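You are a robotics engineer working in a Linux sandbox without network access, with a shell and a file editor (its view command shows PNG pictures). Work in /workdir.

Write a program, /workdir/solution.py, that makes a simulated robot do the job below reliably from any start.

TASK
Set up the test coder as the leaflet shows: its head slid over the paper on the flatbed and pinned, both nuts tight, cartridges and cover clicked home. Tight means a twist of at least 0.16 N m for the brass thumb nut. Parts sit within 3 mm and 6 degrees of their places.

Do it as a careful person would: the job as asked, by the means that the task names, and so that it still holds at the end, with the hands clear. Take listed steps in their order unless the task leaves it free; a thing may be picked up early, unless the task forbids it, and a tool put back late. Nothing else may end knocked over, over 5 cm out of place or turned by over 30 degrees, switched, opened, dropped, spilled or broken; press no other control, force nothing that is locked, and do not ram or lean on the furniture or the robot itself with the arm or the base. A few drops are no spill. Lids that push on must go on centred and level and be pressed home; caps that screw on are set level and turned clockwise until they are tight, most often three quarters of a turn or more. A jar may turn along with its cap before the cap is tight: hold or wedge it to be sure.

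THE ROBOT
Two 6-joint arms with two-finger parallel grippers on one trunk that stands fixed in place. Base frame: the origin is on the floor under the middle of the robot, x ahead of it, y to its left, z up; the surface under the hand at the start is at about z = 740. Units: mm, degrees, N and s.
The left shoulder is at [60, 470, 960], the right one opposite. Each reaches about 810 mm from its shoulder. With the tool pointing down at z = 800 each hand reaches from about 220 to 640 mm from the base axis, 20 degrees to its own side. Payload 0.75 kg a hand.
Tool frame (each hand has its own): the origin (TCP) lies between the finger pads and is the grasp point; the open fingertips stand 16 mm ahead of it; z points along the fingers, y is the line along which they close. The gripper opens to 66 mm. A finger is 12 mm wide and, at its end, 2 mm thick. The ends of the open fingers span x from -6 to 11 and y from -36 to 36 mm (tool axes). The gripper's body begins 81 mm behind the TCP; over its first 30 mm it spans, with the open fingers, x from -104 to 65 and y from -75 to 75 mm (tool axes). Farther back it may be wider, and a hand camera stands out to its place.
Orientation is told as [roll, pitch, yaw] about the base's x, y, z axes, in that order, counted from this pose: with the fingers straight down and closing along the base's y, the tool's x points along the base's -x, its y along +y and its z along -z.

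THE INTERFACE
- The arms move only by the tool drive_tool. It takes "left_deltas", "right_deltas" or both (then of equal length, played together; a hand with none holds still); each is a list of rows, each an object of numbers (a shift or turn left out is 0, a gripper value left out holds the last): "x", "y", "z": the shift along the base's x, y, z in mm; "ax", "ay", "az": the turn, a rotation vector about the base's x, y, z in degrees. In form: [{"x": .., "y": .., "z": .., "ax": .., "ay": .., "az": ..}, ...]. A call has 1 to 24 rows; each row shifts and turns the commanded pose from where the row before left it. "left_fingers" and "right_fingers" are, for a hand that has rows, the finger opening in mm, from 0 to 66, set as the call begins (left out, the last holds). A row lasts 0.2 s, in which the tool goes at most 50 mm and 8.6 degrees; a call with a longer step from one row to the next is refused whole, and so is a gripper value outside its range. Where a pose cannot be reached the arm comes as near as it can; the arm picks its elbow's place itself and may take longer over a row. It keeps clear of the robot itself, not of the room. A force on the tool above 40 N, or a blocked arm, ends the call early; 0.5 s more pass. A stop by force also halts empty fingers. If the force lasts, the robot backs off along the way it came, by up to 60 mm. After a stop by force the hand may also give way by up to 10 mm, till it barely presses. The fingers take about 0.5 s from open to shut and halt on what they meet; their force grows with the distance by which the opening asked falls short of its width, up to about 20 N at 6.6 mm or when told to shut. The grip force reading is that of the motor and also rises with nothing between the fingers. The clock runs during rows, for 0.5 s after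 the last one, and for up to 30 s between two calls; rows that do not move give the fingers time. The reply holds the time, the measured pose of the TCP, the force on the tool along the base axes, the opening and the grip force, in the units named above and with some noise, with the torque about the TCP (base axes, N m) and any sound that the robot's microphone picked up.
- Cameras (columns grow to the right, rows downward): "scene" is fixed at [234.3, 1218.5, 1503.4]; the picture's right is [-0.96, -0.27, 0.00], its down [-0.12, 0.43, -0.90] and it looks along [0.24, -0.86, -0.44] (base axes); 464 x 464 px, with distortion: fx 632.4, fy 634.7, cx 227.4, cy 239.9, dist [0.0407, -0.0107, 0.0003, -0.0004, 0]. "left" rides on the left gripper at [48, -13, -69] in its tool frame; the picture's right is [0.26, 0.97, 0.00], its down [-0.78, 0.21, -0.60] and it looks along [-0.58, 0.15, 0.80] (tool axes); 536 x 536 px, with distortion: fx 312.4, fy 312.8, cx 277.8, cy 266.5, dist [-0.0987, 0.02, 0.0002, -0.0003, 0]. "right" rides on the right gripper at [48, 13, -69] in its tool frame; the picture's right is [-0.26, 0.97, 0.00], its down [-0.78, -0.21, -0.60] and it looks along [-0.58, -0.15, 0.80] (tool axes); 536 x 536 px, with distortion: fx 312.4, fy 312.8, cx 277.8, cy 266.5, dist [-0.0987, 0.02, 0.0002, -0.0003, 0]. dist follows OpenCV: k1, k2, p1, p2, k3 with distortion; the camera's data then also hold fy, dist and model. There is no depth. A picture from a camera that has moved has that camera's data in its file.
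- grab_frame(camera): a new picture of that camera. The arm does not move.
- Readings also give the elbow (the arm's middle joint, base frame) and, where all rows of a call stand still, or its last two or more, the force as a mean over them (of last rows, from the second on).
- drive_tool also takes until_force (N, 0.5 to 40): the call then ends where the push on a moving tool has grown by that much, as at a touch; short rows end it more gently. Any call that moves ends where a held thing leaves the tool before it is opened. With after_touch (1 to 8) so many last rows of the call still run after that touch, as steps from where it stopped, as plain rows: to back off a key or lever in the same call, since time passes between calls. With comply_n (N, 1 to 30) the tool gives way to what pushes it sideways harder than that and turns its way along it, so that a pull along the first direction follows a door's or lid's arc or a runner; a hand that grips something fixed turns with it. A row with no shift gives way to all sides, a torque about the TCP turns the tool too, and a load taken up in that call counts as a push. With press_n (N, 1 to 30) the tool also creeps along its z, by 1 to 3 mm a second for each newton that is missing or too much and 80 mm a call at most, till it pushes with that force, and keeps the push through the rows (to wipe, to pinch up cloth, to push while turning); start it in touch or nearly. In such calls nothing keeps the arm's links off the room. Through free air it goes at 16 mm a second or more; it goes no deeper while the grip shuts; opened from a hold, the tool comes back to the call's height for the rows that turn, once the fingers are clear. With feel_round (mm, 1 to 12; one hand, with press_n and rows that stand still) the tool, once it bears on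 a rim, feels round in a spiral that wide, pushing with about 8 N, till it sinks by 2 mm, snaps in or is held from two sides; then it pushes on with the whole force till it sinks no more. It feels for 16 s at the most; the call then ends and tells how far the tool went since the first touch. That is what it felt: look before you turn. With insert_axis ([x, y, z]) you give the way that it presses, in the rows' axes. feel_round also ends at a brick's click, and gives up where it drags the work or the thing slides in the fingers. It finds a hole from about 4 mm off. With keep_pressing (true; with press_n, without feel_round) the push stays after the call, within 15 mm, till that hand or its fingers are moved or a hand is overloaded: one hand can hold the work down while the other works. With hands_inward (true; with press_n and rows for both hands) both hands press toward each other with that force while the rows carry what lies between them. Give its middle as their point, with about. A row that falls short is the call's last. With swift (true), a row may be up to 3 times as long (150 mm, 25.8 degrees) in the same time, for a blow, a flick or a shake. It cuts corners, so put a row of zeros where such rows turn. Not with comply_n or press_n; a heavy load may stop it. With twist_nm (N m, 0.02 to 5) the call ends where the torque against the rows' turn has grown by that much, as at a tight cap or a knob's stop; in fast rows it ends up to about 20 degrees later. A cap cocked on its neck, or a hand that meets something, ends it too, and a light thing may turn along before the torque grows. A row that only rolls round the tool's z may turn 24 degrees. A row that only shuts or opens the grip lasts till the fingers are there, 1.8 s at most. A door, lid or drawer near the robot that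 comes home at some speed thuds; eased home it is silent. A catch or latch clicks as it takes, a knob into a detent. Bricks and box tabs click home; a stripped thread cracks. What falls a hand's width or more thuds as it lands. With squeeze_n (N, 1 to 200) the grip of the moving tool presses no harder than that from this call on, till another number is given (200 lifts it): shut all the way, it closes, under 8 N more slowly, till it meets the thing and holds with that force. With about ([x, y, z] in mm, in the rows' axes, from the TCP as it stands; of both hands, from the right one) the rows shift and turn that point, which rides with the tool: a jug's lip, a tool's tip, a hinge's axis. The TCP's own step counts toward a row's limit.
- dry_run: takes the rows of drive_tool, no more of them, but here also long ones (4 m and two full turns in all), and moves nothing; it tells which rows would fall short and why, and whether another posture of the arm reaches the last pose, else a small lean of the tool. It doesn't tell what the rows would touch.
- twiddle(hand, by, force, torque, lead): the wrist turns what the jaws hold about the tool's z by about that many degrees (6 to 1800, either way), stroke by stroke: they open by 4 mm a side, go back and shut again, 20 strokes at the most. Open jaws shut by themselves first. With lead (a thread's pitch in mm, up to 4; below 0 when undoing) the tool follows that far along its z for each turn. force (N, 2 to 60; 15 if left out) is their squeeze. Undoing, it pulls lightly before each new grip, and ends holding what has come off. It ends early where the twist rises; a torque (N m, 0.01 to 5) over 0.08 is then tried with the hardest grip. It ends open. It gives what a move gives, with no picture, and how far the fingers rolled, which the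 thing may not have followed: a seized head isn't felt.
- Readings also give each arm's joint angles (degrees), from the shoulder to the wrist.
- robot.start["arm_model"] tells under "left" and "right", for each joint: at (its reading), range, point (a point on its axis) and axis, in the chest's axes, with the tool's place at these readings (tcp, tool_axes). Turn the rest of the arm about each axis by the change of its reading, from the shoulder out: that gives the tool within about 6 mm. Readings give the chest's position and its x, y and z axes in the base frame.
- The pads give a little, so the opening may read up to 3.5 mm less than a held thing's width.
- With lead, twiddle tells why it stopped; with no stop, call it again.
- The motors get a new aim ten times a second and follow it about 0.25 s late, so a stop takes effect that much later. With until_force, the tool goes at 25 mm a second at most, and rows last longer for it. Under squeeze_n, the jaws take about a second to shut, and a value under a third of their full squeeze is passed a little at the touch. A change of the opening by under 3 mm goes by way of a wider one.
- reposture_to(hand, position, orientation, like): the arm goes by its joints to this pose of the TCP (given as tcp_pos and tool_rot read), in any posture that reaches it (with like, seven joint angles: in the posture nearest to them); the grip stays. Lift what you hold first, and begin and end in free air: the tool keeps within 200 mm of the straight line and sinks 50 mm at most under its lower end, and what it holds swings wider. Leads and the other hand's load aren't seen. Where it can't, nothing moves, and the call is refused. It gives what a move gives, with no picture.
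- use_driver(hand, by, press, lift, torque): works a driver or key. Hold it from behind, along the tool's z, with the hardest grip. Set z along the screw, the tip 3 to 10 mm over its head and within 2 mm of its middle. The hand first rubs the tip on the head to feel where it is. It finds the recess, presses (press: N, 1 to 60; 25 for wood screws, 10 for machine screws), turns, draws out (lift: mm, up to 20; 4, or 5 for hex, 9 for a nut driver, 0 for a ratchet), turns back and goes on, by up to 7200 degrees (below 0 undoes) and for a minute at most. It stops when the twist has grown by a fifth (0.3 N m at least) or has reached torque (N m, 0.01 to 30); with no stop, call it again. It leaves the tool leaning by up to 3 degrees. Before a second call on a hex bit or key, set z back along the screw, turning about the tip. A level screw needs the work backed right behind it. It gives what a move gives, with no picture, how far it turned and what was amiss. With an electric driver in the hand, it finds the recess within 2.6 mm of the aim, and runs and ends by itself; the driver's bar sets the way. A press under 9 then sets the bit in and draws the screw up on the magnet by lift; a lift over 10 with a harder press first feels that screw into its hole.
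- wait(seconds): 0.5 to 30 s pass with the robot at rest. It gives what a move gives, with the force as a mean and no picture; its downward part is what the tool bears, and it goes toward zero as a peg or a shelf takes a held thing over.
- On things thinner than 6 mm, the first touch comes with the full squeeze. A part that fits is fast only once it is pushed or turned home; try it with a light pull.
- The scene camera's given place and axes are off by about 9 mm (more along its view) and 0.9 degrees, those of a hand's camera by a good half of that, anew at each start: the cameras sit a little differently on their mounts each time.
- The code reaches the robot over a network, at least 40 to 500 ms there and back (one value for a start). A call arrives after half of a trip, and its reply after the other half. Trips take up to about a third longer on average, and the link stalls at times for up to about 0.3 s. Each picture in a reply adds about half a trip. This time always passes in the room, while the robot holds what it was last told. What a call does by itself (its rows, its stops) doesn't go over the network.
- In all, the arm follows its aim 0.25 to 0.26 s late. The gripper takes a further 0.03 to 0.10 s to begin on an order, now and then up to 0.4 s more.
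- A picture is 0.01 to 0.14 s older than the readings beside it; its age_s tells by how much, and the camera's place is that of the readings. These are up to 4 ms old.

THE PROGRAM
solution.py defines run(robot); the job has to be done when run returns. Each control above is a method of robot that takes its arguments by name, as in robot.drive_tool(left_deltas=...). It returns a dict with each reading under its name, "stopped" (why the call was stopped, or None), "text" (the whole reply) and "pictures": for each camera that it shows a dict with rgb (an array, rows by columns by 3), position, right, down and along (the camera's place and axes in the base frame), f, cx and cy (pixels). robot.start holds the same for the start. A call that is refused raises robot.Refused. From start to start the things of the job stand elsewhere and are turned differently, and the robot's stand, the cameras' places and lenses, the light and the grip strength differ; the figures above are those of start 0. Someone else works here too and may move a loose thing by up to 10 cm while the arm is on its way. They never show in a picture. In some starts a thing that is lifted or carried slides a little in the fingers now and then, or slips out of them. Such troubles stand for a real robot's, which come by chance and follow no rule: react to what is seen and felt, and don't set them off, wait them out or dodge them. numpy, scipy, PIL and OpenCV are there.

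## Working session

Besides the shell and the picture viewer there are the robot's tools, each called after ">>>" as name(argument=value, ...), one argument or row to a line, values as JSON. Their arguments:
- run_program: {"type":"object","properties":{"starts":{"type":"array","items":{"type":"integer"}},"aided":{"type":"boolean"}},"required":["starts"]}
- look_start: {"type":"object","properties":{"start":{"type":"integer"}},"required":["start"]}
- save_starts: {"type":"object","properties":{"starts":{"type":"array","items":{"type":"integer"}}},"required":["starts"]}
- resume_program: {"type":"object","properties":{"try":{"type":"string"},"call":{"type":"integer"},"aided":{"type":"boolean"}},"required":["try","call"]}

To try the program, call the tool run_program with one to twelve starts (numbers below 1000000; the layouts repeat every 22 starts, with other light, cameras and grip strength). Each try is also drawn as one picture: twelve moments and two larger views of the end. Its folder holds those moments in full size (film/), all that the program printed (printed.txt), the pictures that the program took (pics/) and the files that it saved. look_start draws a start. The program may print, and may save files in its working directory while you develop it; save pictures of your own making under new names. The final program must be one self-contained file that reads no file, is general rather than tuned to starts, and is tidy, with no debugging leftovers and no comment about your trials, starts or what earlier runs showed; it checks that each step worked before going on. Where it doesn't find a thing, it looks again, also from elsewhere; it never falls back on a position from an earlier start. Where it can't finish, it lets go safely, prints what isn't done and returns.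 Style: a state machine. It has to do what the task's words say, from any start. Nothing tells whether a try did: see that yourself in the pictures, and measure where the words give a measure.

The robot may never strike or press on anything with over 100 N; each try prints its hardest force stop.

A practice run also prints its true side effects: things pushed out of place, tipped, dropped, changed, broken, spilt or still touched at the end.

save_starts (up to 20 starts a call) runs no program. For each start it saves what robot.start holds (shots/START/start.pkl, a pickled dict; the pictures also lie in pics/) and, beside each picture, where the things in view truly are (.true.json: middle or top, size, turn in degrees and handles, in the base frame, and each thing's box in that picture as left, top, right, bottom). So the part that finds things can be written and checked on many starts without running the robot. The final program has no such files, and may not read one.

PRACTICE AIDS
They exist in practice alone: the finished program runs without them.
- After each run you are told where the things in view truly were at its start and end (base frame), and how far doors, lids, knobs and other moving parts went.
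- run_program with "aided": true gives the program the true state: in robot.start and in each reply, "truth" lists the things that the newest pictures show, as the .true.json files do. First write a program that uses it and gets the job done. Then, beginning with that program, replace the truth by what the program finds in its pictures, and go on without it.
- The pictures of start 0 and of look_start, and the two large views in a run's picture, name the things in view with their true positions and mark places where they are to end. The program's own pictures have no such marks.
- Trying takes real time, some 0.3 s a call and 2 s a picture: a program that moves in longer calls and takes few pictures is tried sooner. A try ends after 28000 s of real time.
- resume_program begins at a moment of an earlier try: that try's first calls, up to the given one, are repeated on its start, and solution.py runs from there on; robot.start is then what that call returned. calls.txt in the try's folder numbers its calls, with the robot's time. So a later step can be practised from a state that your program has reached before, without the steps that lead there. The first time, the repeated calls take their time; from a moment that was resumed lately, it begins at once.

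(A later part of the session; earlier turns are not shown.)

```bash
cd /workdir && cat runs/015_start*/say.txt | sed 's/, / /g'
```

```text
[1] [ 47.81  44.35  44.57   0.22  89.86  27.98]
[10] step all     tcp sd [ 0.41  0.45  0.72] slack [ 0.07  1.08  0.02  0.33  0.54  0.31] sd [ 0.08  0.16  0.26  0.10  0.19  0.10]
[19] ramp4 all    tcp sd [ 0.53  0.32  1.32] slack [ 0.12  1.25 -0.44  0.40  0.69  0.18] sd [ 0.06  0.24  0.29  0.10  0.25  0.07]
[28] step w       tcp sd [ 0.84  0.66  1.05] slack [ 0.12  0.82 -0.71  0.31  0.78  0.30] sd [ 0.07  0.04  0.19  0.09  0.19  0.11]
[37] ramp4 w      tcp sd [ 0.52  0.53  0.62] slack [ 0.14  0.74 -0.77  0.34  0.67  0.24] sd [ 0.05  0.06  0.21  0.08  0.17  0.09]
[46] ramp10 w     tcp sd [ 0.85  0.23  0.68] slack [ 0.03  0.76 -0.83  0.35  0.50  0.16] sd [ 0.08  0.08  0.27  0.11  0.21  0.10]
[55] dither all   tcp sd [ 0.60  0.65  1.53] slack [-0.36  0.83 -1.33  0.37  0.59 -0.06] sd [ 0.04  0.14  0.36  0.10  0.23  0.07]
[73] dither2 all  tcp sd [ 0.75  0.34  1.27] slack [-0.39  0.69 -0.48  0.55  0.28 -0.11] sd [ 0.04  0.18  0.34  0.08  0.24  0.08]
[91] dither20 all tcp sd [ 0.63  0.62  1.74] slack [-0.41  0.22  0.51  0.69 -0.10 -0.33] sd [ 0.04  0.11  0.34  0.06  0.21  0.10]
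[100] dither w     tcp sd [ 0.32  0.40  1.26] slack [-0.43  0.26  0.71  0.73 -0.30 -0.42] sd [ 0.04  0.06  0.25  0.05  0.22  0.12]
[109] big all      tcp sd [ 0.73  0.43  1.18] slack [-0.36  0.83  1.14  0.83 -0.24 -0.24] sd [ 0.09  0.13  0.28  0.14  0.23  0.16]
[118] big slow     tcp sd [ 0.53  0.44  1.06] slack [-0.31  0.82  1.08  0.79 -0.08 -0.30] sd [ 0.05  0.09  0.10  0.11  0.15  0.08]
[1] [ 47.86  43.95  45.24   0.13  89.64  28.03]
[10] step all     tcp sd [ 1.08  1.10  2.01] slack [ 0.06  0.82  0.16  0.29  0.52  0.40] sd [ 0.06  0.48  0.78  0.07  0.41  0.09]
[19] ramp4 all    tcp sd [ 0.69  0.97  2.04] slack [ 0.15  0.93 -0.12  0.19  0.52  0.36] sd [ 0.10  0.15  0.19  0.13  0.16  0.10]
[28] step w       tcp sd [ 0.77  1.03  1.71] slack [ 0.21  0.42 -0.34  0.23  0.54  0.56] sd [ 0.14  0.07  0.31  0.11  0.24  0.13]
[37] ramp4 w      tcp sd [ 0.89  0.66  1.73] slack [ 0.13  0.29  0.03  0.25  0.35  0.47] sd [ 0.05  0.16  0.34  0.08  0.25  0.09]
[46] ramp10 w     tcp sd [ 1.01  0.57  1.44] slack [ 0.00  0.16  0.31  0.27 -0.01  0.39] sd [ 0.14  0.04  0.25  0.13  0.24  0.22]
[55] dither all   tcp sd [ 0.78  1.08  3.06] slack [-0.18  0.26 -0.13  0.14 -0.18  0.06] sd [ 0.12  0.34  0.37  0.05  0.24  0.13]
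[73] dither2 all  tcp sd [ 0.50  0.68  2.43] slack [-0.19  0.50 -0.54  0.04  0.05  0.03] sd [ 0.07  0.29  0.28  0.07  0.20  0.09]
[91] dither20 all tcp sd [ 0.57  0.77  2.89] slack [-0.13  0.47 -0.26  0.09 -0.01  0.20] sd [ 0.06  0.25  0.29  0.06  0.23  0.21]
[100] dither w     tcp sd [ 0.52  0.33  2.65] slack [-0.12  0.32 -0.13  0.11 -0.10  0.45] sd [ 0.06  0.28  0.43  0.12  0.32  0.10]
[109] big all      tcp sd [ 0.70  1.42  1.68] slack [-0.06  0.84  0.52  0.16 -0.30  0.56] sd [ 0.08  0.37  0.79  0.09  0.38  0.14]
[118] big slow     tcp sd [ 0.39  0.40  1.59] slack [ 0.06  1.22 -0.23  0.26  0.20  0.54] sd [ 0.06  0.24  0.37  0.12  0.28  0.08]
```

```bash
cd /workdir && ls && wc -l lib/*.py 2>/dev/null; ls dev tools runs | head -100
```

```text
dev
pics
runs
shots
solution.py
src
start0
tools
view
dev:
P2.pkl
P3.pkl
armlog.py
base0.py
cal1.pkl
cal2.pkl
data.py
found.pkl
kin0.py
lay.py
logs.py
old_collect.py
partmodels.py
pfit.py
pmodel.py
pmodel2.py
rec.py
recorder.py
startviews.pkl
v6.pkl
x_hand.py
x_servo.py
x_survey.py

runs:
002_start1
004_start20
005_start20
006_start20
007_start20
008_start10
008_start2
008_start7
008_start9
009_start0
009_start12
010_start0
010_start12
011_start24
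011_start25
011_start26
011_start27
011_start29
011_start31
011_start32
011_start35
011_start36
011_start38
011_start40
011_start42
012_start12
013_start1
013_start12
013_start8
013_start9
014_start9
015_start8
015_start9

tools:
ba.py
ba2.py
build.py
cal1.py
cal2.py
cal3.py
cal4.py
cal5.py
cal6.py
ed.py
fake.py
fing.py
fing2.py
layouts.py
sheet.py
t1.py
t_arm.py
t_arm2.py
t_arm3.py
t_col.py
t_crops.py
t_dims.py
t_find.py
t_hand.py
t_leaf.py
t_parts.py
t_plan.py
t_reach.py
t_seats.py
tri.py
v6.py
zoom.py
```

```bash
cd /workdir && wc -l src/* && cat src/p1_* src/p5_*
```

```text
   227 src/p10_hand.py
   179 src/p11_handling.py
   215 src/p12_job.py
   210 src/p1_geometry.py
   196 src/p2_vision.py
    60 src/p3_gripper.py
    71 src/p4_things.py
   285 src/p5_arm.py
    89 src/p6_sight.py
   148 src/p7_parts.py
   274 src/p8_plan.py
   183 src/p9_find.py
  2137 total
import copy
import functools
import itertools

import cv2
import numpy as np
from scipy.spatial import ConvexHull
from scipy.spatial.transform import Rotation

# ---------------------------------------------------------------------------------------------
# Geometry. Poses are 4 x 4 matrices; lengths are in mm and angles in degrees.
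# ---------------------------------------------------------------------------------------------

say = lambda *a: None  # local
EX, EY, EZ = np.eye(3)
RAD = np.pi / 180


def unit(v):
    v = np.asarray(v, float)
    return v / np.maximum(np.linalg.norm(v, axis=-1, keepdims=True), 1e-12)


def turn(vector):
    """Rotation matrix of a rotation vector."""
    return cv2.Rodrigues(np.asarray(vector, float) * RAD)[0]


def turn_of(R):
    """Rotation vector of a rotation matrix."""
    return Rotation.from_matrix(R[:3, :3]).as_rotvec(degrees=True)


def pose(p=(0, 0, 0), R=None):
    T = np.eye(4)
    T[:3, 3] = p
    if R is not None:
        T[:3, :3] = R
    return T


def spin(angle, axis=EZ):
    return pose(R=turn(angle * axis))


def inverse(T):
    return pose(-T[:3, :3].T @ T[:3, 3], T[:3, :3].T)


def apply(T, X):
    return np.asarray(X, float) @ T[:3, :3].T + T[:3, 3]


def shifted(T, d):
    """The pose T moved by d along the outer axes."""
    return pose(T[:3, 3] + d, T[:3, :3])


def from_vector(v):
    return pose(v[:3], turn(v[3:]))


def to_vector(T):
    return np.r_[T[:3, 3], turn_of(T)]


def difference(A, B):
    """Shift and turn, along the outer axes, that take the pose B to the pose A."""
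    return np.r_[A[:3, 3] - B[:3, 3], turn_of(A[:3, :3] @ B[:3, :3].T)]


def displaced(T, d):
    return pose(T[:3, 3] + d[:3], turn(d[3:]) @ T[:3, :3])


def angle_between(a, b):
    return np.arccos(np.clip(unit(a) @ unit(b), -1, 1)) / RAD


def turn_onto(a, b):
    """The least rotation that takes the direction a to the direction b."""
    return turn(unit(np.cross(a, b)) * angle_between(a, b))


def rectangle(x0, x1, y0, y1):
    return np.array([(x0, y0), (x1, y0), (x1, y1), (x0, y1)], float)


def circle(x, y, r, sides=32):
    a = np.arange(sides) * 2 * np.pi / sides
    return np.c_[x + r * np.cos(a), y + r * np.sin(a)]


class Shape:
    """Convex solids, with points along the edges that a camera may see of them.

    An edge point is a row of: place, tangent, the normals of the two faces that meet there, the
    way out of the thing, a colour key (inside less outside; zero for any contrast), the weight as
    an outline and the weight as a crease.
    """

    PLACE, TANGENT, FACE_A, FACE_B, OUT, KEY = (slice(k, k + 3) for k in range(0, 18, 3))
    OUTLINE, CREASE = 18, 19

    def __init__(self, step=3.0):
        self.step = step
        self.edges = np.zeros((0, 20))
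        self.solids = []
        self.corners = []

    def line(self, a, b, face_a, face_b, out, key, outline, crease, frame):
        a, b = np.asarray(a, float), np.asarray(b, float)
        count = max(1, int(np.linalg.norm(b - a) / self.step + 0.5))
        places = a + np.outer((np.arange(count) + 0.5) / count, b - a)
        ways = np.array([unit(b - a), face_a, face_b, unit(out)]) @ frame[:3, :3].T
        rest = np.r_[ways.ravel(), key, outline, crease]
        self.edges = np.vstack([self.edges, np.c_[apply(frame, places), np.tile(rest, (count, 1))]])

    def prism(self, outline, z0, z1, key=(0, 0, 0), weight=1.0, crease=0.6, foot=1.0, head=1.0,
              frame=np.eye(4)):
        """A solid over a convex counter-clockwise outline; one of many sides counts as round."""
        outline = np.asarray(outline, float)
        ahead = np.roll(outline, -1, 0)
        normals = unit(np.c_[(ahead - outline)[:, ::-1] * (1, -1), np.zeros(len(outline))])
        is_round = len(outline) > 12
        for a, b, n, before in zip(outline, ahead, normals, np.roll(normals, 1, 0)):
            for z, cap, share in ((z0, -EZ, foot), (z1, EZ, head)):
                if weight * share:
                    self.line((*a, z), (*b, z), n, cap, n + cap, key, weight * share, crease * share, frame)
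            if weight:
                self.line((*a, z0), (*a, z1), n, before, n + before, key, weight,
                          0 if is_round else crease, frame)
        keep = slice(None, None, max(1, len(outline) // 12) if is_round else 1)
        planes = np.c_[normals, -(normals[:, :2] * outline).sum(1)][keep]
        planes = np.vstack([planes, (0, 0, -1, z0), (0, 0, 1, -z1)])
        self.solids.append(planes @ inverse(frame))
        self.corners.append(apply(frame, [(*p, z) for p in outline[keep] for z in (z0, z1)]))
        return self

    def box(self, x0, x1, y0, y1, z0, z1, **style):
        return self.prism(rectangle(x0, x1, y0, y1), z0, z1, **style)

    def cylinder(self, x, y, r, z0, z1, **style):
        return self.prism(circle(x, y, r, 32 if r > 5 else 16), z0, z1, **style)

    def hull(self, points):
        """A solid round these points, with no edges to look for."""
        points = np.asarray(points, float)
        self.solids.append(np.unique(ConvexHull(points).equations.round(5), axis=0))
        self.corners.append(points)
        return self

    def patch(self, outline, z, key=(0, 0, 0), weight=1.0, sides=None, frame=np.eye(4)):
        """A flat mark on a face whose normal is the frame's z."""
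        for k, (a, b) in enumerate(zip(outline, np.roll(outline, -1, 0))):
            if sides is None or k in sides:
                out = (b[1] - a[1], a[0] - b[0], 0)
                self.line((*a, z), (*b, z), EZ, EZ, out, key, weight, weight, frame)
        return self

    def hole(self, x, y, r, z, weight=1.5, frame=np.eye(4)):
        return self.patch(circle(x, y, r, 16 if r < 6 else 28), z, DARK, weight, frame=frame)

    def at(self, T):
        moved = Shape(self.step)
        moved.edges = self.edges.copy()
        moved.edges[:, :15] = (self.edges[:, :15].reshape(-1, 3) @ T[:3, :3].T).reshape(-1, 15)
        moved.edges[:, self.PLACE] += T[:3, 3]
        back = inverse(T)
        moved.solids = [planes @ back for planes in self.solids]
        moved.corners = [apply(T, c) for c in self.corners]
        return moved

    def __add__(self, other):
        both = Shape(self.step)
        both.edges = np.vstack([self.edges, other.edges])
        both.solids = self.solids + other.solids
        both.corners = self.corners + other.corners
        return both


DARK = (-0.58, -0.58, -0.58)
BRIGHT = (0.58, 0.58, 0.58)


def stacked(solids):
    return np.vstack(solids), np.cumsum([0] + [len(s) for s in solids[:-1]])


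def hidden(eye, X, solids, skin=0.4):
    """Which of the points X a solid hides from the eye."""
    if not solids or not len(X):
        return np.zeros(len(X), bool)
    planes, starts = stacked(solids)
    planes = planes.astype(np.float32)
    near = (planes[:, :3] @ eye + planes[:, 3] + skin).astype(np.float32)[:, None]
    far = planes[:, :3] @ X.T.astype(np.float32) + (planes[:, 3:] + skin)
    with np.errstate(divide="ignore", invalid="ignore"):
        t = near / (near - far)
    enter = np.where(near > 0, np.where(far >= 0, 2, t), 0)
    leave = np.where((near <= 0) & (far > 0), t, 1)
    return (np.maximum.reduceat(enter, starts) < np.minimum.reduceat(leave, starts)).any(0)


def clearance(X, solids):
    """How far, at the least, each of the points X lies from the solids (below zero: inside)."""
    if not solids:
        return np.full(len(X), 1e3)
    planes, starts = stacked(solids)
    return np.maximum.reduceat(planes[:, :3] @ X.T + planes[:, 3:], starts).min(0)
from p4_things import *  # local
# ---------------------------------------------------------------------------------------------
# The arms: kinematics, calibration against the coder, and moves that allow for joint friction.
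# Joint vectors hold the six joints that move, as the motors read them.
# ---------------------------------------------------------------------------------------------

LINKS = np.array([305.9, 300.05, 199.8])
ELBOW_BEND = 11.22
JOINT_LOW = np.array([-170, -95, 22, -150, 14, -171])
JOINT_HIGH = np.array([170, 66, 165, 150, 122, 171])
PLAY = np.array([0.14, 0.8, 0.35, 0.14, 0.16, 0.17])
GIVE = np.array([0.15, 0.15, 0.14, 0.6, 0.6, 0.6])
MOUNTS = {"left": from_vector((47.75, -12.64, -68.6, -31.13, -23.98, 72.45)),
          "right": from_vector((47.8, 12.7, -69.86, -25.66, -33.36, 100.8))}
FINGERS_DOWN = np.diag([-1.0, 1.0, -1.0])
ROW_SHIFT, ROW_TURN, ROWS_A_CALL = 48.0, 8.3, 24


def about(axis, angle):
    """Rotation matrices about the y axis (1) or the z axis (2), for an array of angles."""
    c, s = np.cos(angle * RAD), np.sin(angle * RAD)
    R = np.zeros(np.shape(angle) + (3, 3))
    i, j = (axis + 1) % 3, (axis + 2) % 3
    R[..., axis, axis], R[..., i, i], R[..., j, j], R[..., i, j], R[..., j, i] = 1, c, c, -s, s
    return R


class Chain:
    """An arm's links at the joint vectors q, in the robot's base frame."""

    def __init__(self, q, side, links=LINKS):
        q = np.moveaxis(np.asarray(q, float), -1, 0)
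        plane = about(2, side * q[0])
        forearm = plane @ about(1, q[1] + q[2])
        rolled = forearm @ about(2, side * q[3])
        R = rolled @ about(1, q[4]) @ about(2, side * q[5])
        self.shoulder = np.array([60, -470 * side, 960.0]) + 0 * R[..., 0]
        self.elbow = self.shoulder + links[0] * (plane @ about(1, q[1] + ELBOW_BEND))[..., 2]
        self.wrist = self.elbow + links[1] * forearm[..., 2]
        self.tool = np.zeros(R.shape[:-2] + (4, 4))
        self.tool[..., :3, :3], self.tool[..., :3, 3], self.tool[..., 3, 3] = R, self.wrist + links[2] * R[..., 2], 1
        self.axes = np.stack([side * plane[..., 2], plane[..., 1], plane[..., 1], side * forearm[..., 2],
                              rolled[..., 1], side * R[..., 2]], -2)
        self.pivots = np.stack([self.shoulder, self.shoulder, self.elbow] + [self.wrist] * 3, -2)

    def torques(self, force, place):
        """The torque (N m) at each joint of a force on the hand."""
        return (np.cross(place[..., None, :] - self.pivots, force) * self.axes).sum(-1) / 1000

    def sag(self):
        """How far the arm's weight takes each joint from its aim."""
        weight = -7.85 * EZ
        upper = self.torques(weight, 0.32 * self.shoulder + 0.68 * self.elbow) * (1, 1, 0, 0, 0, 0)
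        lower = self.torques(weight, 0.45 * self.elbow + 0.55 * self.wrist) * (1, 1, 1, 0, 0, 0)
        hand = self.torques(weight, (self.tool @ (-8, 0, -125, 1))[..., :3])
        return GIVE * (upper + lower + hand)


def solve(T, side, links=LINKS):
    """Joint vectors for tool poses in the robot's base frame; not a number where out of reach."""
    R = T[..., :3, :3]
    x, y, z = np.moveaxis(T[..., :3, 3] - links[2] * R[..., 2] - (60, -470 * side, 960), -1, 0)
    heading, rise, span = np.arctan2(y, x) / RAD, np.arctan2(np.hypot(x, y), z) / RAD, np.sqrt(x * x + y * y + z * z)
    with np.errstate(invalid="ignore"):
        upper = rise - np.arccos((links[0] ** 2 + span ** 2 - links[1] ** 2) / (2 * links[0] * span)) / RAD
        lower = rise + np.arccos((links[1] ** 2 + span ** 2 - links[0] ** 2) / (2 * links[1] * span)) / RAD
    W = np.swapaxes(about(2, heading) @ about(1, lower), -1, -2) @ R
    return np.stack([side * heading, upper - ELBOW_BEND, lower - upper + ELBOW_BEND,
                     side * np.arctan2(W[..., 1, 2], W[..., 0, 2]) / RAD,
                     np.arccos(np.clip(W[..., 2, 2], -1, 1)) / RAD,
                     side * np.arctan2(W[..., 2, 1], -W[..., 2, 0]) / RAD], -1)


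def differences(A, B):
    """Like `difference`, for rows of poses."""
    turns = Rotation.from_matrix(A[:, :3, :3] @ np.swapaxes(B[:, :3, :3], 1, 2)).as_rotvec(degrees=True)
    return np.c_[A[:, :3, 3] - B[:, :3, 3], turns]


def between(A, B, shares):
    """Poses on the straight way from A to B."""
    step = difference(B, A)
    return np.array([displaced(A, share * step) for share in shares])


def eased(rows):
    """Shares of the way at the end of each row, for a move that starts and stops gently."""
    speeds = np.minimum(1, np.minimum(np.arange(1, rows + 1) / 1.5, np.arange(rows, 0, -1) / 2.5))
    return np.cumsum(speeds) / speeds.sum()


class Calibration:
    """Where the tool truly is, in the coder's frame, at given joint readings.

    It is learnt from sightings: camera poses found by fitting the coder's shape to pictures. The
    unknowns are the base's pose, the joints' offsets, the links' lengths and the camera's mount.
    """

    SPREAD = np.r_[60, 60, 4, 0.35, 0.35, 5, 1.2, 0.6, 0.7, 2.8, 2.5, 2.5, 1.2, 1.2, 1.0, 0.6, 0.4, 0.6, 0.2, 0.2, 0.2]
    READING_NOISE = np.diag(np.square([0.4, 0.4, 0.4, 0.08, 0.08, 0.08]))

    def __init__(self, side, mount):
        self.side, self.rough_mount, self.rough_base = side, mount, np.eye(4)
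        self.values = np.zeros(21)
        self.sightings = []
        self.adopt(self.values)

    def adopt(self, values):
        self.base = displaced(self.rough_base, values[:6])
        self.offsets, self.links = values[6:12], LINKS + values[12:15]
        self.mount = displaced(self.rough_mount, values[15:])

    def place(self, base=None, mount=None):
        self.rough_base = self.rough_base if base is None else base
        self.rough_mount = self.rough_mount if mount is None else mount
        self.adopt(self.values)
        if self.sightings:
            self.refit()

    def chain(self, q):
        return Chain(q + self.offsets, self.side, self.links)

    def tool(self, q):
        return self.base @ self.chain(q).tool

    def joints(self, T):
        return solve(inverse(self.base) @ T, self.side, self.links) - self.offsets

    def learn(self, q, camera, covariance):
        self.sightings.append((q, camera, np.linalg.cholesky(np.linalg.inv(covariance + self.READING_NOISE)).T))
        self.refit()

    def refit(self):
        q, cameras, whiten = (np.array(column) for column in zip(*self.sightings[-80:]))

        def misfit(values):
            self.adopt(values)
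            return np.einsum("nij,nj->ni", whiten, differences(self.tool(q) @ self.mount, cameras))

        for _ in range(2):
            now = misfit(self.values)
            J = np.stack([(misfit(self.values + 0.01 * e) - now) / 0.01 for e in np.eye(21)], -1).reshape(-1, 21)
            w = np.repeat(1 / (1 + (now ** 2).sum(1) / 50) ** 0.5 if len(q) > 3 else np.ones(len(q)), 6)
            normal = J.T @ (J * w[:, None]) + np.diag(self.SPREAD ** -2)
            self.values = self.values - np.linalg.solve(normal, J.T @ (w * now.ravel()) + self.values / self.SPREAD ** 2)
        self.adopt(self.values)


class Arm:
    """Drives one arm. Poses given to it are true tool poses in the coder's frame.

    A joint only moves once its aim leads it by its play. So every move first takes up the play in
    the direction of travel; the aim's estimate and the play are tracked from the readings.
    """

    def __init__(self, robot, name):
        self.robot, self.name, self.side = robot, name, 1 if name == "right" else -1
        self.calibration = Calibration(self.side, MOUNTS[name])
        self.trim = np.zeros(6)
        self.play = PLAY.copy()
        self.doubt = np.array([np.diag([0, (0.25 * play) ** 2]) for play in PLAY])
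        self.take(robot.start)
        self.forget_aim()

    def take(self, reply):
        R = Rotation.from_euler("xyz", reply[self.name + "_tool_rot"], degrees=True).as_matrix()
        by_motors = np.delete(np.array(reply[self.name + "_joint angles"], float), 2)
        by_pose = solve(pose(reply[self.name + "_tcp_pos"], R @ FINGERS_DOWN), self.side)
        self.q = by_pose if np.abs(by_pose - by_motors).max() < 0.5 else by_motors
        self.force = np.array(reply[self.name + "_contact_force"], float)
        self.opening = float(reply[self.name + "_gripper_width"])
        self.reply = reply

    def forget_aim(self):
        self.aim = Chain(self.q - Chain(self.q, self.side).sag(), self.side).tool
        self.doubt[:, 0, :] = self.doubt[:, :, 0] = 0
        self.doubt[:, 0, 0] = (2 * PLAY + 0.3) ** 2

    @property
    def tool(self):
        return displaced(self.calibration.tool(self.q), self.trim)

    def joints(self, T):
        return self.calibration.joints(displaced(T, -self.trim))

    def slack(self):
        """How far each joint's aim leads it."""
        return np.nan_to_num(solve(self.aim, self.side) - self.q + Chain(self.q, self.side).sag())

    def send(self, aims, fingers=None, **options):
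        """Plays the aims as rows. Tells whether all of them were played."""
        rows = []
        for aim in aims:
            step = difference(aim, self.aim)
            parts = int(max(np.linalg.norm(step[:3]) / ROW_SHIFT, np.linalg.norm(step[3:]) / ROW_TURN)) + 1
            rows += [dict(zip(("x", "y", "z", "ax", "ay", "az"), np.round(step / parts, 4).tolist()))] * parts
            self.aim = aim
        if fingers is not None:
            options[self.name + "_fingers"] = float(np.clip(fingers, 0, OPEN))
        for first in range(0, len(rows), ROWS_A_CALL):
            self.take(self.robot.drive_tool(**{self.name + "_deltas": rows[first:first + ROWS_A_CALL]}, **options))
            if self.reply["stopped"]:
                self.forget_aim()
                return False
        return True

    def aims_along(self, path, pushes=None):
        """Aims that take the joints along the path, and the way each joint last goes."""
        path = np.vstack([self.q, path])
        ways, slacks = np.zeros(6), [np.clip(self.slack(), -self.play, self.play)]
        last = path[0].copy()
        for k in range(1, len(path)):
            moving = np.abs(path[min(k + 1, len(path) - 1)] - last) > 0.025
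            ways[moving] = np.sign(path[min(k + 1, len(path) - 1)] - last)[moving]
            last[moving] = path[k, moving]
            slacks.append(np.where(ways == 0, slacks[0], ways * self.play))
        chain = Chain(path, self.side)
        aims = path - chain.sag() + np.array([slacks[1]] + slacks[1:])
        if pushes is not None:
            forces = np.vstack([np.zeros(3), pushes]) @ self.calibration.base[:3, :3]
            aims += GIVE * chain.torques(forces[:, None], chain.tool[:, :3, 3])
        aims[:, 2] = np.maximum(aims[:, 2], ELBOW_BEND + 3)
        return list(Chain(aims, self.side).tool), ways

    def follow(self, path, free=True, rest=0, pushes=None, fingers=None):
        """Goes along a path of joint vectors; in free air the arm learns about its friction."""
        before = self.q
        aims, ways = self.aims_along(path, pushes)
        if not self.send(aims + aims[-1:] * rest, fingers):
            return False
        if free:
            self.learn_friction(ways, np.abs(self.q - before).sum(), 0.05 if rest else 0.15)
        return True

    def learn_friction(self, ways, travel, noise):
        slack, drift = self.slack(), np.zeros(6)
        for j, (way, doubt) in enumerate(zip(ways, self.doubt)):
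            doubt += np.diag([min(0.3, 0.02 + 0.006 * travel) ** 2, (PLAY[j] * min(0.1, 0.01 + 0.002 * travel)) ** 2])
            if way:
                h = np.array([1, way])
                gain = doubt @ h / (h @ doubt @ h + noise ** 2)
                drift[j], more = gain * (slack[j] - way * self.play[j])
                self.play[j] = np.clip(self.play[j] + more, 0.3 * PLAY[j], 2 * PLAY[j])
                doubt -= np.outer(gain, h @ doubt)
            else:
                drift[j] = slack[j] - np.clip(slack[j], -self.play[j], self.play[j])
        aim = self.q - Chain(self.q, self.side).sag() + slack - drift
        self.aim = Chain(aim, self.side).tool

    def swing(self, stops, speed=1.0, fingers=None):
        """Goes through the given joint vectors, all joints in step between one and the next."""
        corners = np.vstack([self.q, stops])
        path = np.vstack([np.linspace(a, b, 12, endpoint=False) for a, b in zip(corners, corners[1:])] + [corners[-1]])
        tools = Chain(path, self.side).tool
        steps = differences(tools[1:], tools[:-1])
        rows = np.maximum(np.linalg.norm(steps[:, :3], axis=1) / ROW_SHIFT, np.linalg.norm(steps[:, 3:], axis=1) / ROW_TURN)
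        rows = np.r_[0, np.cumsum(rows + 1e-6)]
        marks = rows[-1] * eased(int(rows[-1] / (0.95 * speed) + 2.5))
        return self.follow(np.stack([np.interp(marks, rows, joint) for joint in path.T], 1), rest=1, fingers=fingers)

    def line_to(self, goal, step):
        """Joint vectors on the straight way to a pose, about `step` mm apart."""
        start, way = self.tool, difference(goal, self.tool)
        rows = int(max(np.linalg.norm(way[:3]) / step, np.linalg.norm(way[3:]) / 5) + 1.5)
        path = np.array([self.joints(T) for T in between(start, goal, eased(rows))])
        return path[np.isfinite(path).all(1)]

    def glide(self, goal, step=12.0, free=True, rest=1, fingers=None):
        """Goes straight to a pose."""
        path = self.line_to(goal, step)
        return len(path) > 0 and self.follow(path, free, rest, fingers=fingers)

    def miss(self, goal, point=TIP):
        """How far a point that rides with the tool lies from where it would at the goal."""
        return apply(self.tool, point) - apply(goal, point)

    def settle(self, goal, tolerance=0.5, point=TIP, tries=4):
        """Corrects until the point lies within the tolerance of where it would at the goal."""
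        for _ in range(tries):
            if np.linalg.norm(self.miss(goal, point) * (1, 1, 0.5)) < tolerance or not self.glide(goal, 4.0):
                break
        return np.linalg.norm(self.miss(goal, point) * (1, 1, 0.5)) < 2 * tolerance

    def set_fingers(self, opening, **options):
        self.send([self.aim] * 2, opening, **options)
```

```bash
cd /workdir && cat src/p10_* src/p11_*
```

```text
from p9_find import *  # local
# ---------------------------------------------------------------------------------------------
# A hand: an arm that looks with its camera and finds its way round things.
# ---------------------------------------------------------------------------------------------

PARKED = np.array([0, -15, 100, 0, 95, 0.0])
TRAVEL_ROOM, TRAVEL_HEIGHT = 20.0, 90.0
IN_FINGERS = (2.0, 0.6, 2.0, 1.5, 4.0, 1.5)


class Trouble(Exception):
    """A step did not work out; the state machine decides what to do about it."""


class Hand(Arm):
    def __init__(self, robot, name, scene):
        super().__init__(robot, name)
        self.scene = scene
        self.other = None
        self.part = None
        self.is_parked = False
        self.table_tone = np.zeros(3)
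        self.last_view = None

    @property
    def is_calibrated(self):
        return len(self.calibration.sightings) >= 4

    def view_of(self, picture):
        view = View(picture)
        self.q = solve(view.told @ inverse(MOUNTS[self.name]), self.side)
        view.q, view.opening, view.table_tone = self.q, self.opening, self.table_tone
        self.mask_fingers(view)
        view.pose = self.tool @ self.calibration.mount
        self.last_view = view
        return view

    def mask_fingers(self, view):
        view.blind = grow(view.seen_from(self.calibration.mount).outline_mask(finger_solids(view.opening)), 4)

    def snap(self):
        return self.view_of(self.robot.grab_frame(camera=self.name)["pictures"][self.name])

    def find_own_mount(self, views):
        mount, share = find_mount(views, MOUNTS[self.name])
        if share > 0.4:
            self.calibration.place(mount=mount)
            for view in views:
                self.mask_fingers(view)

    def find_coder(self, view):
        """Finds the coder with no earlier knowledge of its place."""
        view.pose = view.told
        fits = [fit_coder(view, self.scene.coder(), guess, search=True) for guess in flatbed_guesses(view)]
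        fit = max(fits, key=lambda each: each.share * min(each.expected, 200))
        if fit.share < 0.55 or fit.expected < 150:
            return False
        view.pose = inverse(fit.pose) @ view.told
        level = spin(turn_of(inverse(fit.pose))[2])
        self.calibration.place(shifted(level, (view.eye - apply(level, view.told[:3, 3])) * (1, 1, 0) - TABLE_HEIGHT * EZ))
        self.calibration.learn(self.q, view.pose, 4 * fit.covariance)
        return True

    def screens(self, but=None):
        """The solids, other than the coder, that may hide something from this hand's camera."""
        return self.scene.solids(but) + ([] if self.part is None else self.part.shape.at(self.tool).solids)

    def orient(self, view, free=True, with_head=True):
        """Corrects the view's pose, and the hand's, by the coder's edges in it."""
        coder = self.scene.coder() if with_head else self.scene.frame
        others = self.screens() + ([] if with_head else self.scene.placed_head().solids)
        fit = fit_coder(view, coder, np.eye(4), others, search=not self.is_calibrated)
        if fit.share < 0.5 and fit.expected > 100 and self.is_calibrated:
            fit = fit_coder(view, coder, np.eye(4), others, search=True)
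        view.share, view.expected = fit.share, fit.expected  # dev
        if fit.share < 0.5 or fit.share * fit.expected < 40:
            say('   orient failed %.2f %.0f' % (fit.share, fit.expected))  # dev
            return False
        measured, doubt = inverse(fit.pose) @ view.pose, 4 * fit.covariance
        before = self.tool  # dev
        if free:
            self.calibration.learn(self.q, measured, doubt)
        tool = self.calibration.tool(self.q)
        predicted, noise = tool @ self.calibration.mount, Calibration.READING_NOISE * (1 if free else 25)
        view.pose = displaced(predicted, noise @ np.linalg.solve(noise + doubt, difference(measured, predicted)))
        self.trim = difference(view.pose @ inverse(self.calibration.mount), tool)
        say('   orient %.2f %.0f' % (fit.share, fit.expected), difference(self.tool, before))  # dev
        return True

    def fit_held(self, view):
        """Corrects where the held part lies in the fingers."""
        part = self.part
        fit = fit_shape([view.seen_from(self.calibration.mount)], part.kind.shape, part.pose, IN_FINGERS,
                        (14, 9, 6, 4, 3, 2), pose(PINCH))
        say('   held %.2f %.0f' % (fit.share, fit.expected), to_vector(pose(-PINCH) @ fit.pose @ inverse(part.pose) @ pose(PINCH)), 'foot', fit.pose[:3, 3] - part.pose[:3, 3])  # dev
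        if fit.share > 0.4:
            part.pose = fit.pose
        view.held_fit = fit.pose  # dev

    def look(self, free=True, with_head=True):
        view = self.snap()
        if self.part is not None:
            self.fit_held(view)
        if self.calibration.sightings:
            self.orient(view, free, with_head)
        else:
            self.find_coder(view)
        return view

    def sees(self, view, part):
        """Tells whether the view shows a part about where it should be, and corrects its pose."""
        solids = in_the_way([view], part.middle, part.kind.radius, self.scene.coder().solids + self.screens(part))
        fit = fit_resting([view], part.kind, part.pose, solids, (10, 6, 4, 3, 2))
        say('   sees', part.kind.name, '%.2f %.2f %.0f' % (fit.likeness, fit.share, fit.expected), difference(fit.pose, part.pose))  # dev
        view.target = (part.kind.name, fit.pose)  # dev
        if fit.likeness > 0.5:
            part.pose = fit.pose
        return fit.likeness > 0.5

    def load(self):
        return None if self.part is None else apply(self.part.pose, self.part.kind.skin)

    def route(self, goal, opening):
        """The postures to swing through on a free way to the goal, or None."""
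        obstacles, load = self.scene.obstacles(), self.load()
        ends = np.array([self.q, goal])
        end_rooms = np.minimum(obstacles.room(self, ends, opening, load), TRAVEL_ROOM)
        end_places = self.calibration.tool(ends)[:, :3, 3]
        height = TRAVEL_HEIGHT + (0 if self.part is None else self.part.kind.radius)

        def is_free(a, b, widening):
            q = np.linspace(a, b, int(np.abs((b - a) * (1, 1, 1, 0.5, 0.5, 0.3)).max() / 2) + 2)
            places = self.calibration.tool(q)[:, :3, 3]
            off = np.linalg.norm(places[:, None] - end_places, axis=2)
            if (places[:, 2] < np.minimum(end_places[:, 2] - 10 + 3 * widening * off, height).min(1)).any():
                return False
            return (obstacles.room(self, q, opening, load) > np.minimum(end_rooms - 3 + widening * off, TRAVEL_ROOM).min(1)).all()

        def stops(q, widening):
            lifted = [q - (0, lift, 0, 0, 0, 0) for lift in (5, 12, 24)]
            lifted += list(self.calibration.joints(np.array([raised(self.calibration.tool(q), up) for up in (30, 65, 110)])))
            drawn_in = [q + (0, -lift, bend, 0, 0, 0) for lift, bend in ((14, 16), (30, 32))] + [np.r_[q[0], PARKED[1:]]]
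            return [q] + [p for p in lifted + drawn_in if np.isfinite(p).all() and p[4] < JOINT_HIGH[4] and is_free(q, p, widening)]

        def length(way):
            steps = np.abs(np.diff(way, axis=0))
            return steps.max(1).sum() + 0.1 * steps.sum()

        for widening in (0.15, 0.05):
            for way in sorted(([self.q, a, b, goal] for a, b in itertools.product(stops(self.q, widening), stops(goal, widening))),
                              key=length):
                if is_free(way[1], way[2], widening):
                    return [b for a, b in zip(way, way[1:]) if np.abs(b - a).max() > 1e-6]
        return None

    def travel(self, goal, opening=None):
        """Goes to a posture round whatever is in the way, with the other hand parked."""
        if not np.isfinite(goal).all():
            raise Trouble("out of the " + self.name + " hand's reach")
        self.other.park()
        self.is_parked = False
        self.trim = np.zeros(6)
        way = self.route(goal, max(self.opening, opening or 0)) if self.scene.is_found else [goal]
        if way is None:
            raise Trouble("no free way for the " + self.name + " hand")
        if way and not self.swing(way, 1.0 if self.part is None else 0.7, opening):
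            raise Trouble("the " + self.name + " hand was stopped on its way")

    def park(self):
        if not self.is_parked:
            was, self.other.is_parked = self.other.is_parked, True
            try:
                self.travel(PARKED)
            finally:
                self.other.is_parked = was
            self.is_parked = True

    def withdraw(self, distance=HOVER):
        """Goes up or back, whichever leaves more room."""
        tools = np.array([[shifted(self.tool, share * distance * unit(EZ - back * self.tool[:3, 2]))
                           for share in (0.25, 0.5, 0.75, 1)] for back in (0, 0.4, 1, 2.5, 20)])
        q = self.joints_of(tools)
        reached = np.isfinite(q).all(2)
        room = np.full(reached.shape, -5.0)
        room[reached] = self.scene.obstacles().room(self, q[reached], self.opening, self.load())
        self.glide(tools[np.argmax(np.minimum(room, 4).sum(1) - 0.2 * np.arange(len(tools))), -1], 10.0, free=False, rest=0)

    def joints_of(self, tools):
        return np.array([self.joints(T) for T in tools.reshape(-1, 4, 4)]).reshape(tools.shape[:-2] + (6,))

    def outlooks(self, height):
        """Postures from which the camera looks down on this hand's part of the table."""
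        placings = grid((280, 380, 480), np.arange(-100, 600, 130), np.arange(-90, 91, 45), (0, 22))
        q = solve(np.array([pose((x, -self.side * y, TABLE_HEIGHT + height), turn(heading * EZ) @ turn(tilt * EY) @ FINGERS_DOWN)
                            for x, y, heading, tilt in placings]), self.side)
        q = q[within_range(q)]
        q = q[strain(q) < 1]
        return q[self.scene.obstacles().room(self, q, OPEN) > TRAVEL_ROOM] if self.scene.is_found else q

    def sights(self, postures, points):
        """How well each of the points would show from each posture, from 0 to 1."""
        solids = self.scene.coder().solids + self.scene.solids()
        merits = np.zeros((len(postures), len(points)))
        for merit, camera in zip(merits, self.calibration.tool(postures) @ self.calibration.mount):
            view = self.last_view.seen_from(camera)
            index = np.flatnonzero(view.shows(view.project(points), 25))
            index = index[~hidden(view.eye, points[index], solids)]
            merit[index] = np.minimum(1, 420 / np.linalg.norm(points[index] - view.eye, axis=1)) ** 3
        return merits

    def look_round(self, points, need, height=300):
        """Yields views from ever new postures, each showing most of what still needs to be seen."""
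        postures = self.outlooks(height)
        marks = self.scene.coder().edges[::25, Shape.PLACE] + 3 * EZ
        merits = self.sights(postures, np.vstack([points, marks]))
        merits, anchors = merits[:, :len(points)], 0.15 + np.minimum(merits[:, len(points):].mean(1) / 0.35, 1)
        fresh = np.ones(len(postures))
        while fresh.any():
            gains = fresh * np.minimum(merits, need).sum(1) / (1 + np.abs(postures - self.q).max(1) / 200)
            k = np.argmax(gains * (1 if self.is_calibrated else anchors ** 2))
            if gains[k] < 0.004 * len(points) and self.is_calibrated:
                return
            fresh[k] = 0
            self.travel(postures[k], OPEN)
            view = self.look()
            need[:] = np.maximum(0, need - self.sights(self.q[None], points)[0])
            yield view
from p10_hand import *  # local
# ---------------------------------------------------------------------------------------------
# Taking, setting down and fitting parts.
# ---------------------------------------------------------------------------------------------


class Missing(Trouble):
    """A part is not where it was thought to be."""

    def __init__(self, part, place):
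        super().__init__("the " + part.kind.name + " is not where it was")
        self.part, self.place = part, place


class Handler(Hand):
    def __init__(self, robot, name, scene):
        super().__init__(robot, name, scene)
        self.width = 0.0

    def grasp(self):
        return Grasp(inverse(self.part.pose), self.width)

    def check_hold(self):
        if self.opening < self.width - 7:
            part, self.part = self.part, None
            raise Missing(part, apply(self.tool, part.middle))

    def pick(self, part, move):
        """Takes a part up. Tells whether it still lay as the move was planned for."""
        before = part.pose
        self.travel(self.joints(shifted(move.tool, move.way)), move.opening)
        if not self.sees(self.look(), part):
            raise Missing(part, part.middle)
        change = part.pose @ inverse(before)
        if np.linalg.norm(apply(change, move.tool[:3, 3]) - move.tool[:3, 3]) > 7:
            return False
        goal = change @ move.tool
        self.glide(shifted(goal, 0.3 * move.way))
        say('  pick miss1', self.miss(shifted(goal, 0.3 * move.way)))  # dev
        self.glide(shifted(goal, 0.1 * move.way), 5.0)
        say('  pick miss2', self.miss(shifted(goal, 0.1 * move.way)))  # dev
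        self.glide(goal, 3.0, free=False)
        say('  pick miss3', self.miss(goal))  # dev
        off = (inverse(goal) @ self.tool @ np.r_[PINCH, 1])[:3] - PINCH
        self.set_fingers(0)
        say('  shut', round(self.opening, 1), 'of', move.grasp.width)  # dev
        if abs(self.opening - move.grasp.width + 1) > 5:
            self.set_fingers(move.opening)
            self.withdraw()
            raise Trouble("the " + part.kind.name + " did not come between the fingers")
        self.part, self.width, part.holder = part, move.grasp.width, self
        part.pose = shifted(inverse(move.grasp.pose), -off * (1, 0, 1))
        self.withdraw()
        self.check_hold()
        self.look()
        return True

    def over(self, place, height):
        """The tool pose that holds the part this far above a place."""
        return raised(place, height) @ inverse(self.part.pose)

    def offset(self, place):
        """Where the held part's foot is, from a place."""
        return (self.tool @ self.part.pose)[:3, 3] - place[:3, 3]

    def let_go(self, T):
        part, self.part = self.part, None
        part.pose, part.holder = T, None
        self.set_fingers(self.width + LET_GO)

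    def set_down(self, move):
        part = self.part
        self.travel(self.joints(self.over(move.place, 30)))
        self.check_hold()
        self.look()
        self.glide(self.over(move.place, 6))
        self.glide(self.over(move.place, -1), 2.5, free=False)
        say('  set down', self.offset(move.place))  # dev
        self.let_go(shifted(move.place, self.offset(move.place) * (1, 1, 0)))
        part.restings += 1
        self.withdraw()

    def press(self, force):
        """Pushes straight down from where the hand is, then eases off. Returns what was heard."""
        path = np.array([self.joints(raised(self.tool, -0.3 * k)) for k in range(1, 6)])
        eased_off = self.aim
        self.follow(path, False, 3, np.outer(np.linspace(0.2, 1, len(path)), -force * EZ))
        say('  press', force, 'reads', self.force, repr(self.reply['text'][-200:]) if 'sound' in self.reply['text'] or self.reply['stopped'] else '', list(self.reply)[-3:])  # dev
        return eased_off

    def enter(self, place, lead):
        """Brings the held part over a place and lowers it in. Tells whether it went in."""
        self.glide(self.over(place, lead + 8), 5.0)
        say('  over8', self.offset(place) - (lead + 8) * EZ)  # dev
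        self.glide(self.over(place, lead + 4), 3.0)
        say('  over4', self.offset(place) - (lead + 4) * EZ)  # dev
        self.look()
        self.glide(self.over(place, lead + 2), 3.0)
        say('  over2', self.offset(place) - (lead + 2) * EZ)  # dev
        self.glide(self.over(place, lead - 5), 2.0, free=False)
        say('  in-5', self.offset(place) - (lead - 5) * EZ, self.force)  # dev
        self.look(free=False)
        say('  seen', self.offset(place) - (lead - 5) * EZ)  # dev
        return self.offset(place)[2] < lead - 3

    def fit(self, seat, move):
        part, place = self.part, move.place
        self.travel(self.joints(self.over(place, seat.lead + 15)))
        self.check_hold()
        self.look()
        for _ in range(3):
            if self.enter(place, seat.lead) or part.kind in (NUT, ROLLER):
                break
            self.glide(self.over(place, seat.lead + 13), 5.0, free=False)
        else:
            self.glide(self.over(place, seat.lead + 1), 5.0)
            self.send([self.aim] * 2, press_n=10, feel_round=4, insert_axis=[0, 0, -1])
            self.forget_aim()
            say('  felt', self.offset(place), self.reply['text'][:60], self.reply['text'][-300:], self.reply['stopped'])  # dev
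        if part.kind is NUT:
            self.tighten(place)
            return
        self.glide(self.over(place, -3), 4.0, free=False)
        say('  down', self.offset(place), self.force, self.reply.get('sound'))  # dev
        for force in (8, 20) if part.kind in (BLACK, BLUE, RED, COVER, PIN, EYE) else (5,):
            aim = self.press(force)
            say('  pressed', self.offset(place), self.reply.get('sound'))  # dev
            self.send([aim] * 2)
        self.look(free=False)
        say('  rests', self.offset(place))  # dev
        self.let_go(place)
        part.seat = seat
        self.withdraw()
        self.sees(self.look(), copy.copy(part))

    def tighten(self, place):
        part = self.part
        for _ in range(3):
            self.take(self.robot.twiddle(hand=self.name, by=1800, force=15, torque=0.25, lead=1.0))
            say('  twiddle', self.offset(place), self.reply['stopped'], [l for l in self.reply['text'].split('\n') if not l.startswith(('left', 'right', 'chest'))])  # dev
            if self.reply["stopped"]:
                break
        self.forget_aim()
        self.let_go(place)
        self.withdraw()
        self.sees(self.look(), copy.copy(part))

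    def measure_head(self, view):
        """Finds how far along its rail the head stands."""
        scene = self.scene
        fit = fit_shape([view], scene.head, pose((0, scene.head_y, 0)), (0.3, 10, 0.3, 0.1, 0.1, 0.1), (16, 10, 6, 4, 3, 2),
                        pose((HOLDER_X, scene.head_y, HOLDER_TOP)), scene.frame.solids + self.screens())
        say('   head %.2f %.0f' % (fit.share, fit.expected), to_vector(fit.pose))  # dev
        if fit.share > 0.5 and fit.expected > 30:
            scene.head_y = fit.pose[1, 3]
        return fit.share > 0.5 and fit.expected > 30

    def slide_head(self, move, target):
        """Grips the head and slides it along its rail."""
        scene, start = self.scene, self.scene.head_y
        self.travel(self.joints(shifted(move.tool, move.way)), move.opening)
        self.measure_head(self.look())
        goal = shifted(move.tool, (scene.head_y - start) * EY)
        self.glide(shifted(goal, 0.2 * move.way))
        self.glide(goal, 4.0, free=False)
        self.set_fingers(0)
        say('  shut', round(self.opening, 1), 'of', move.grasp.width, self.miss(goal))  # dev
        gripped_at, lead = self.tool[1, 3] - scene.head_y, 0.0
        for _ in range(6):
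            way = target - scene.head_y
            if abs(way) < 0.5:
                break
            self.glide(shifted(goal, (target - start + lead * np.sign(way)) * EY), 8.0 if abs(way) > 8 else 1.0, free=False)
            scene.head_y = self.tool[1, 3] - gripped_at
            lead += (target - scene.head_y) * np.sign(way)
            say('  slid', round(scene.head_y, 2), 'lead', round(lead, 1), self.force, self.reply.get('sound'), self.reply['stopped'])  # dev
        self.set_fingers(move.opening)
        self.withdraw()
        self.measure_head(self.look(with_head=False))
```

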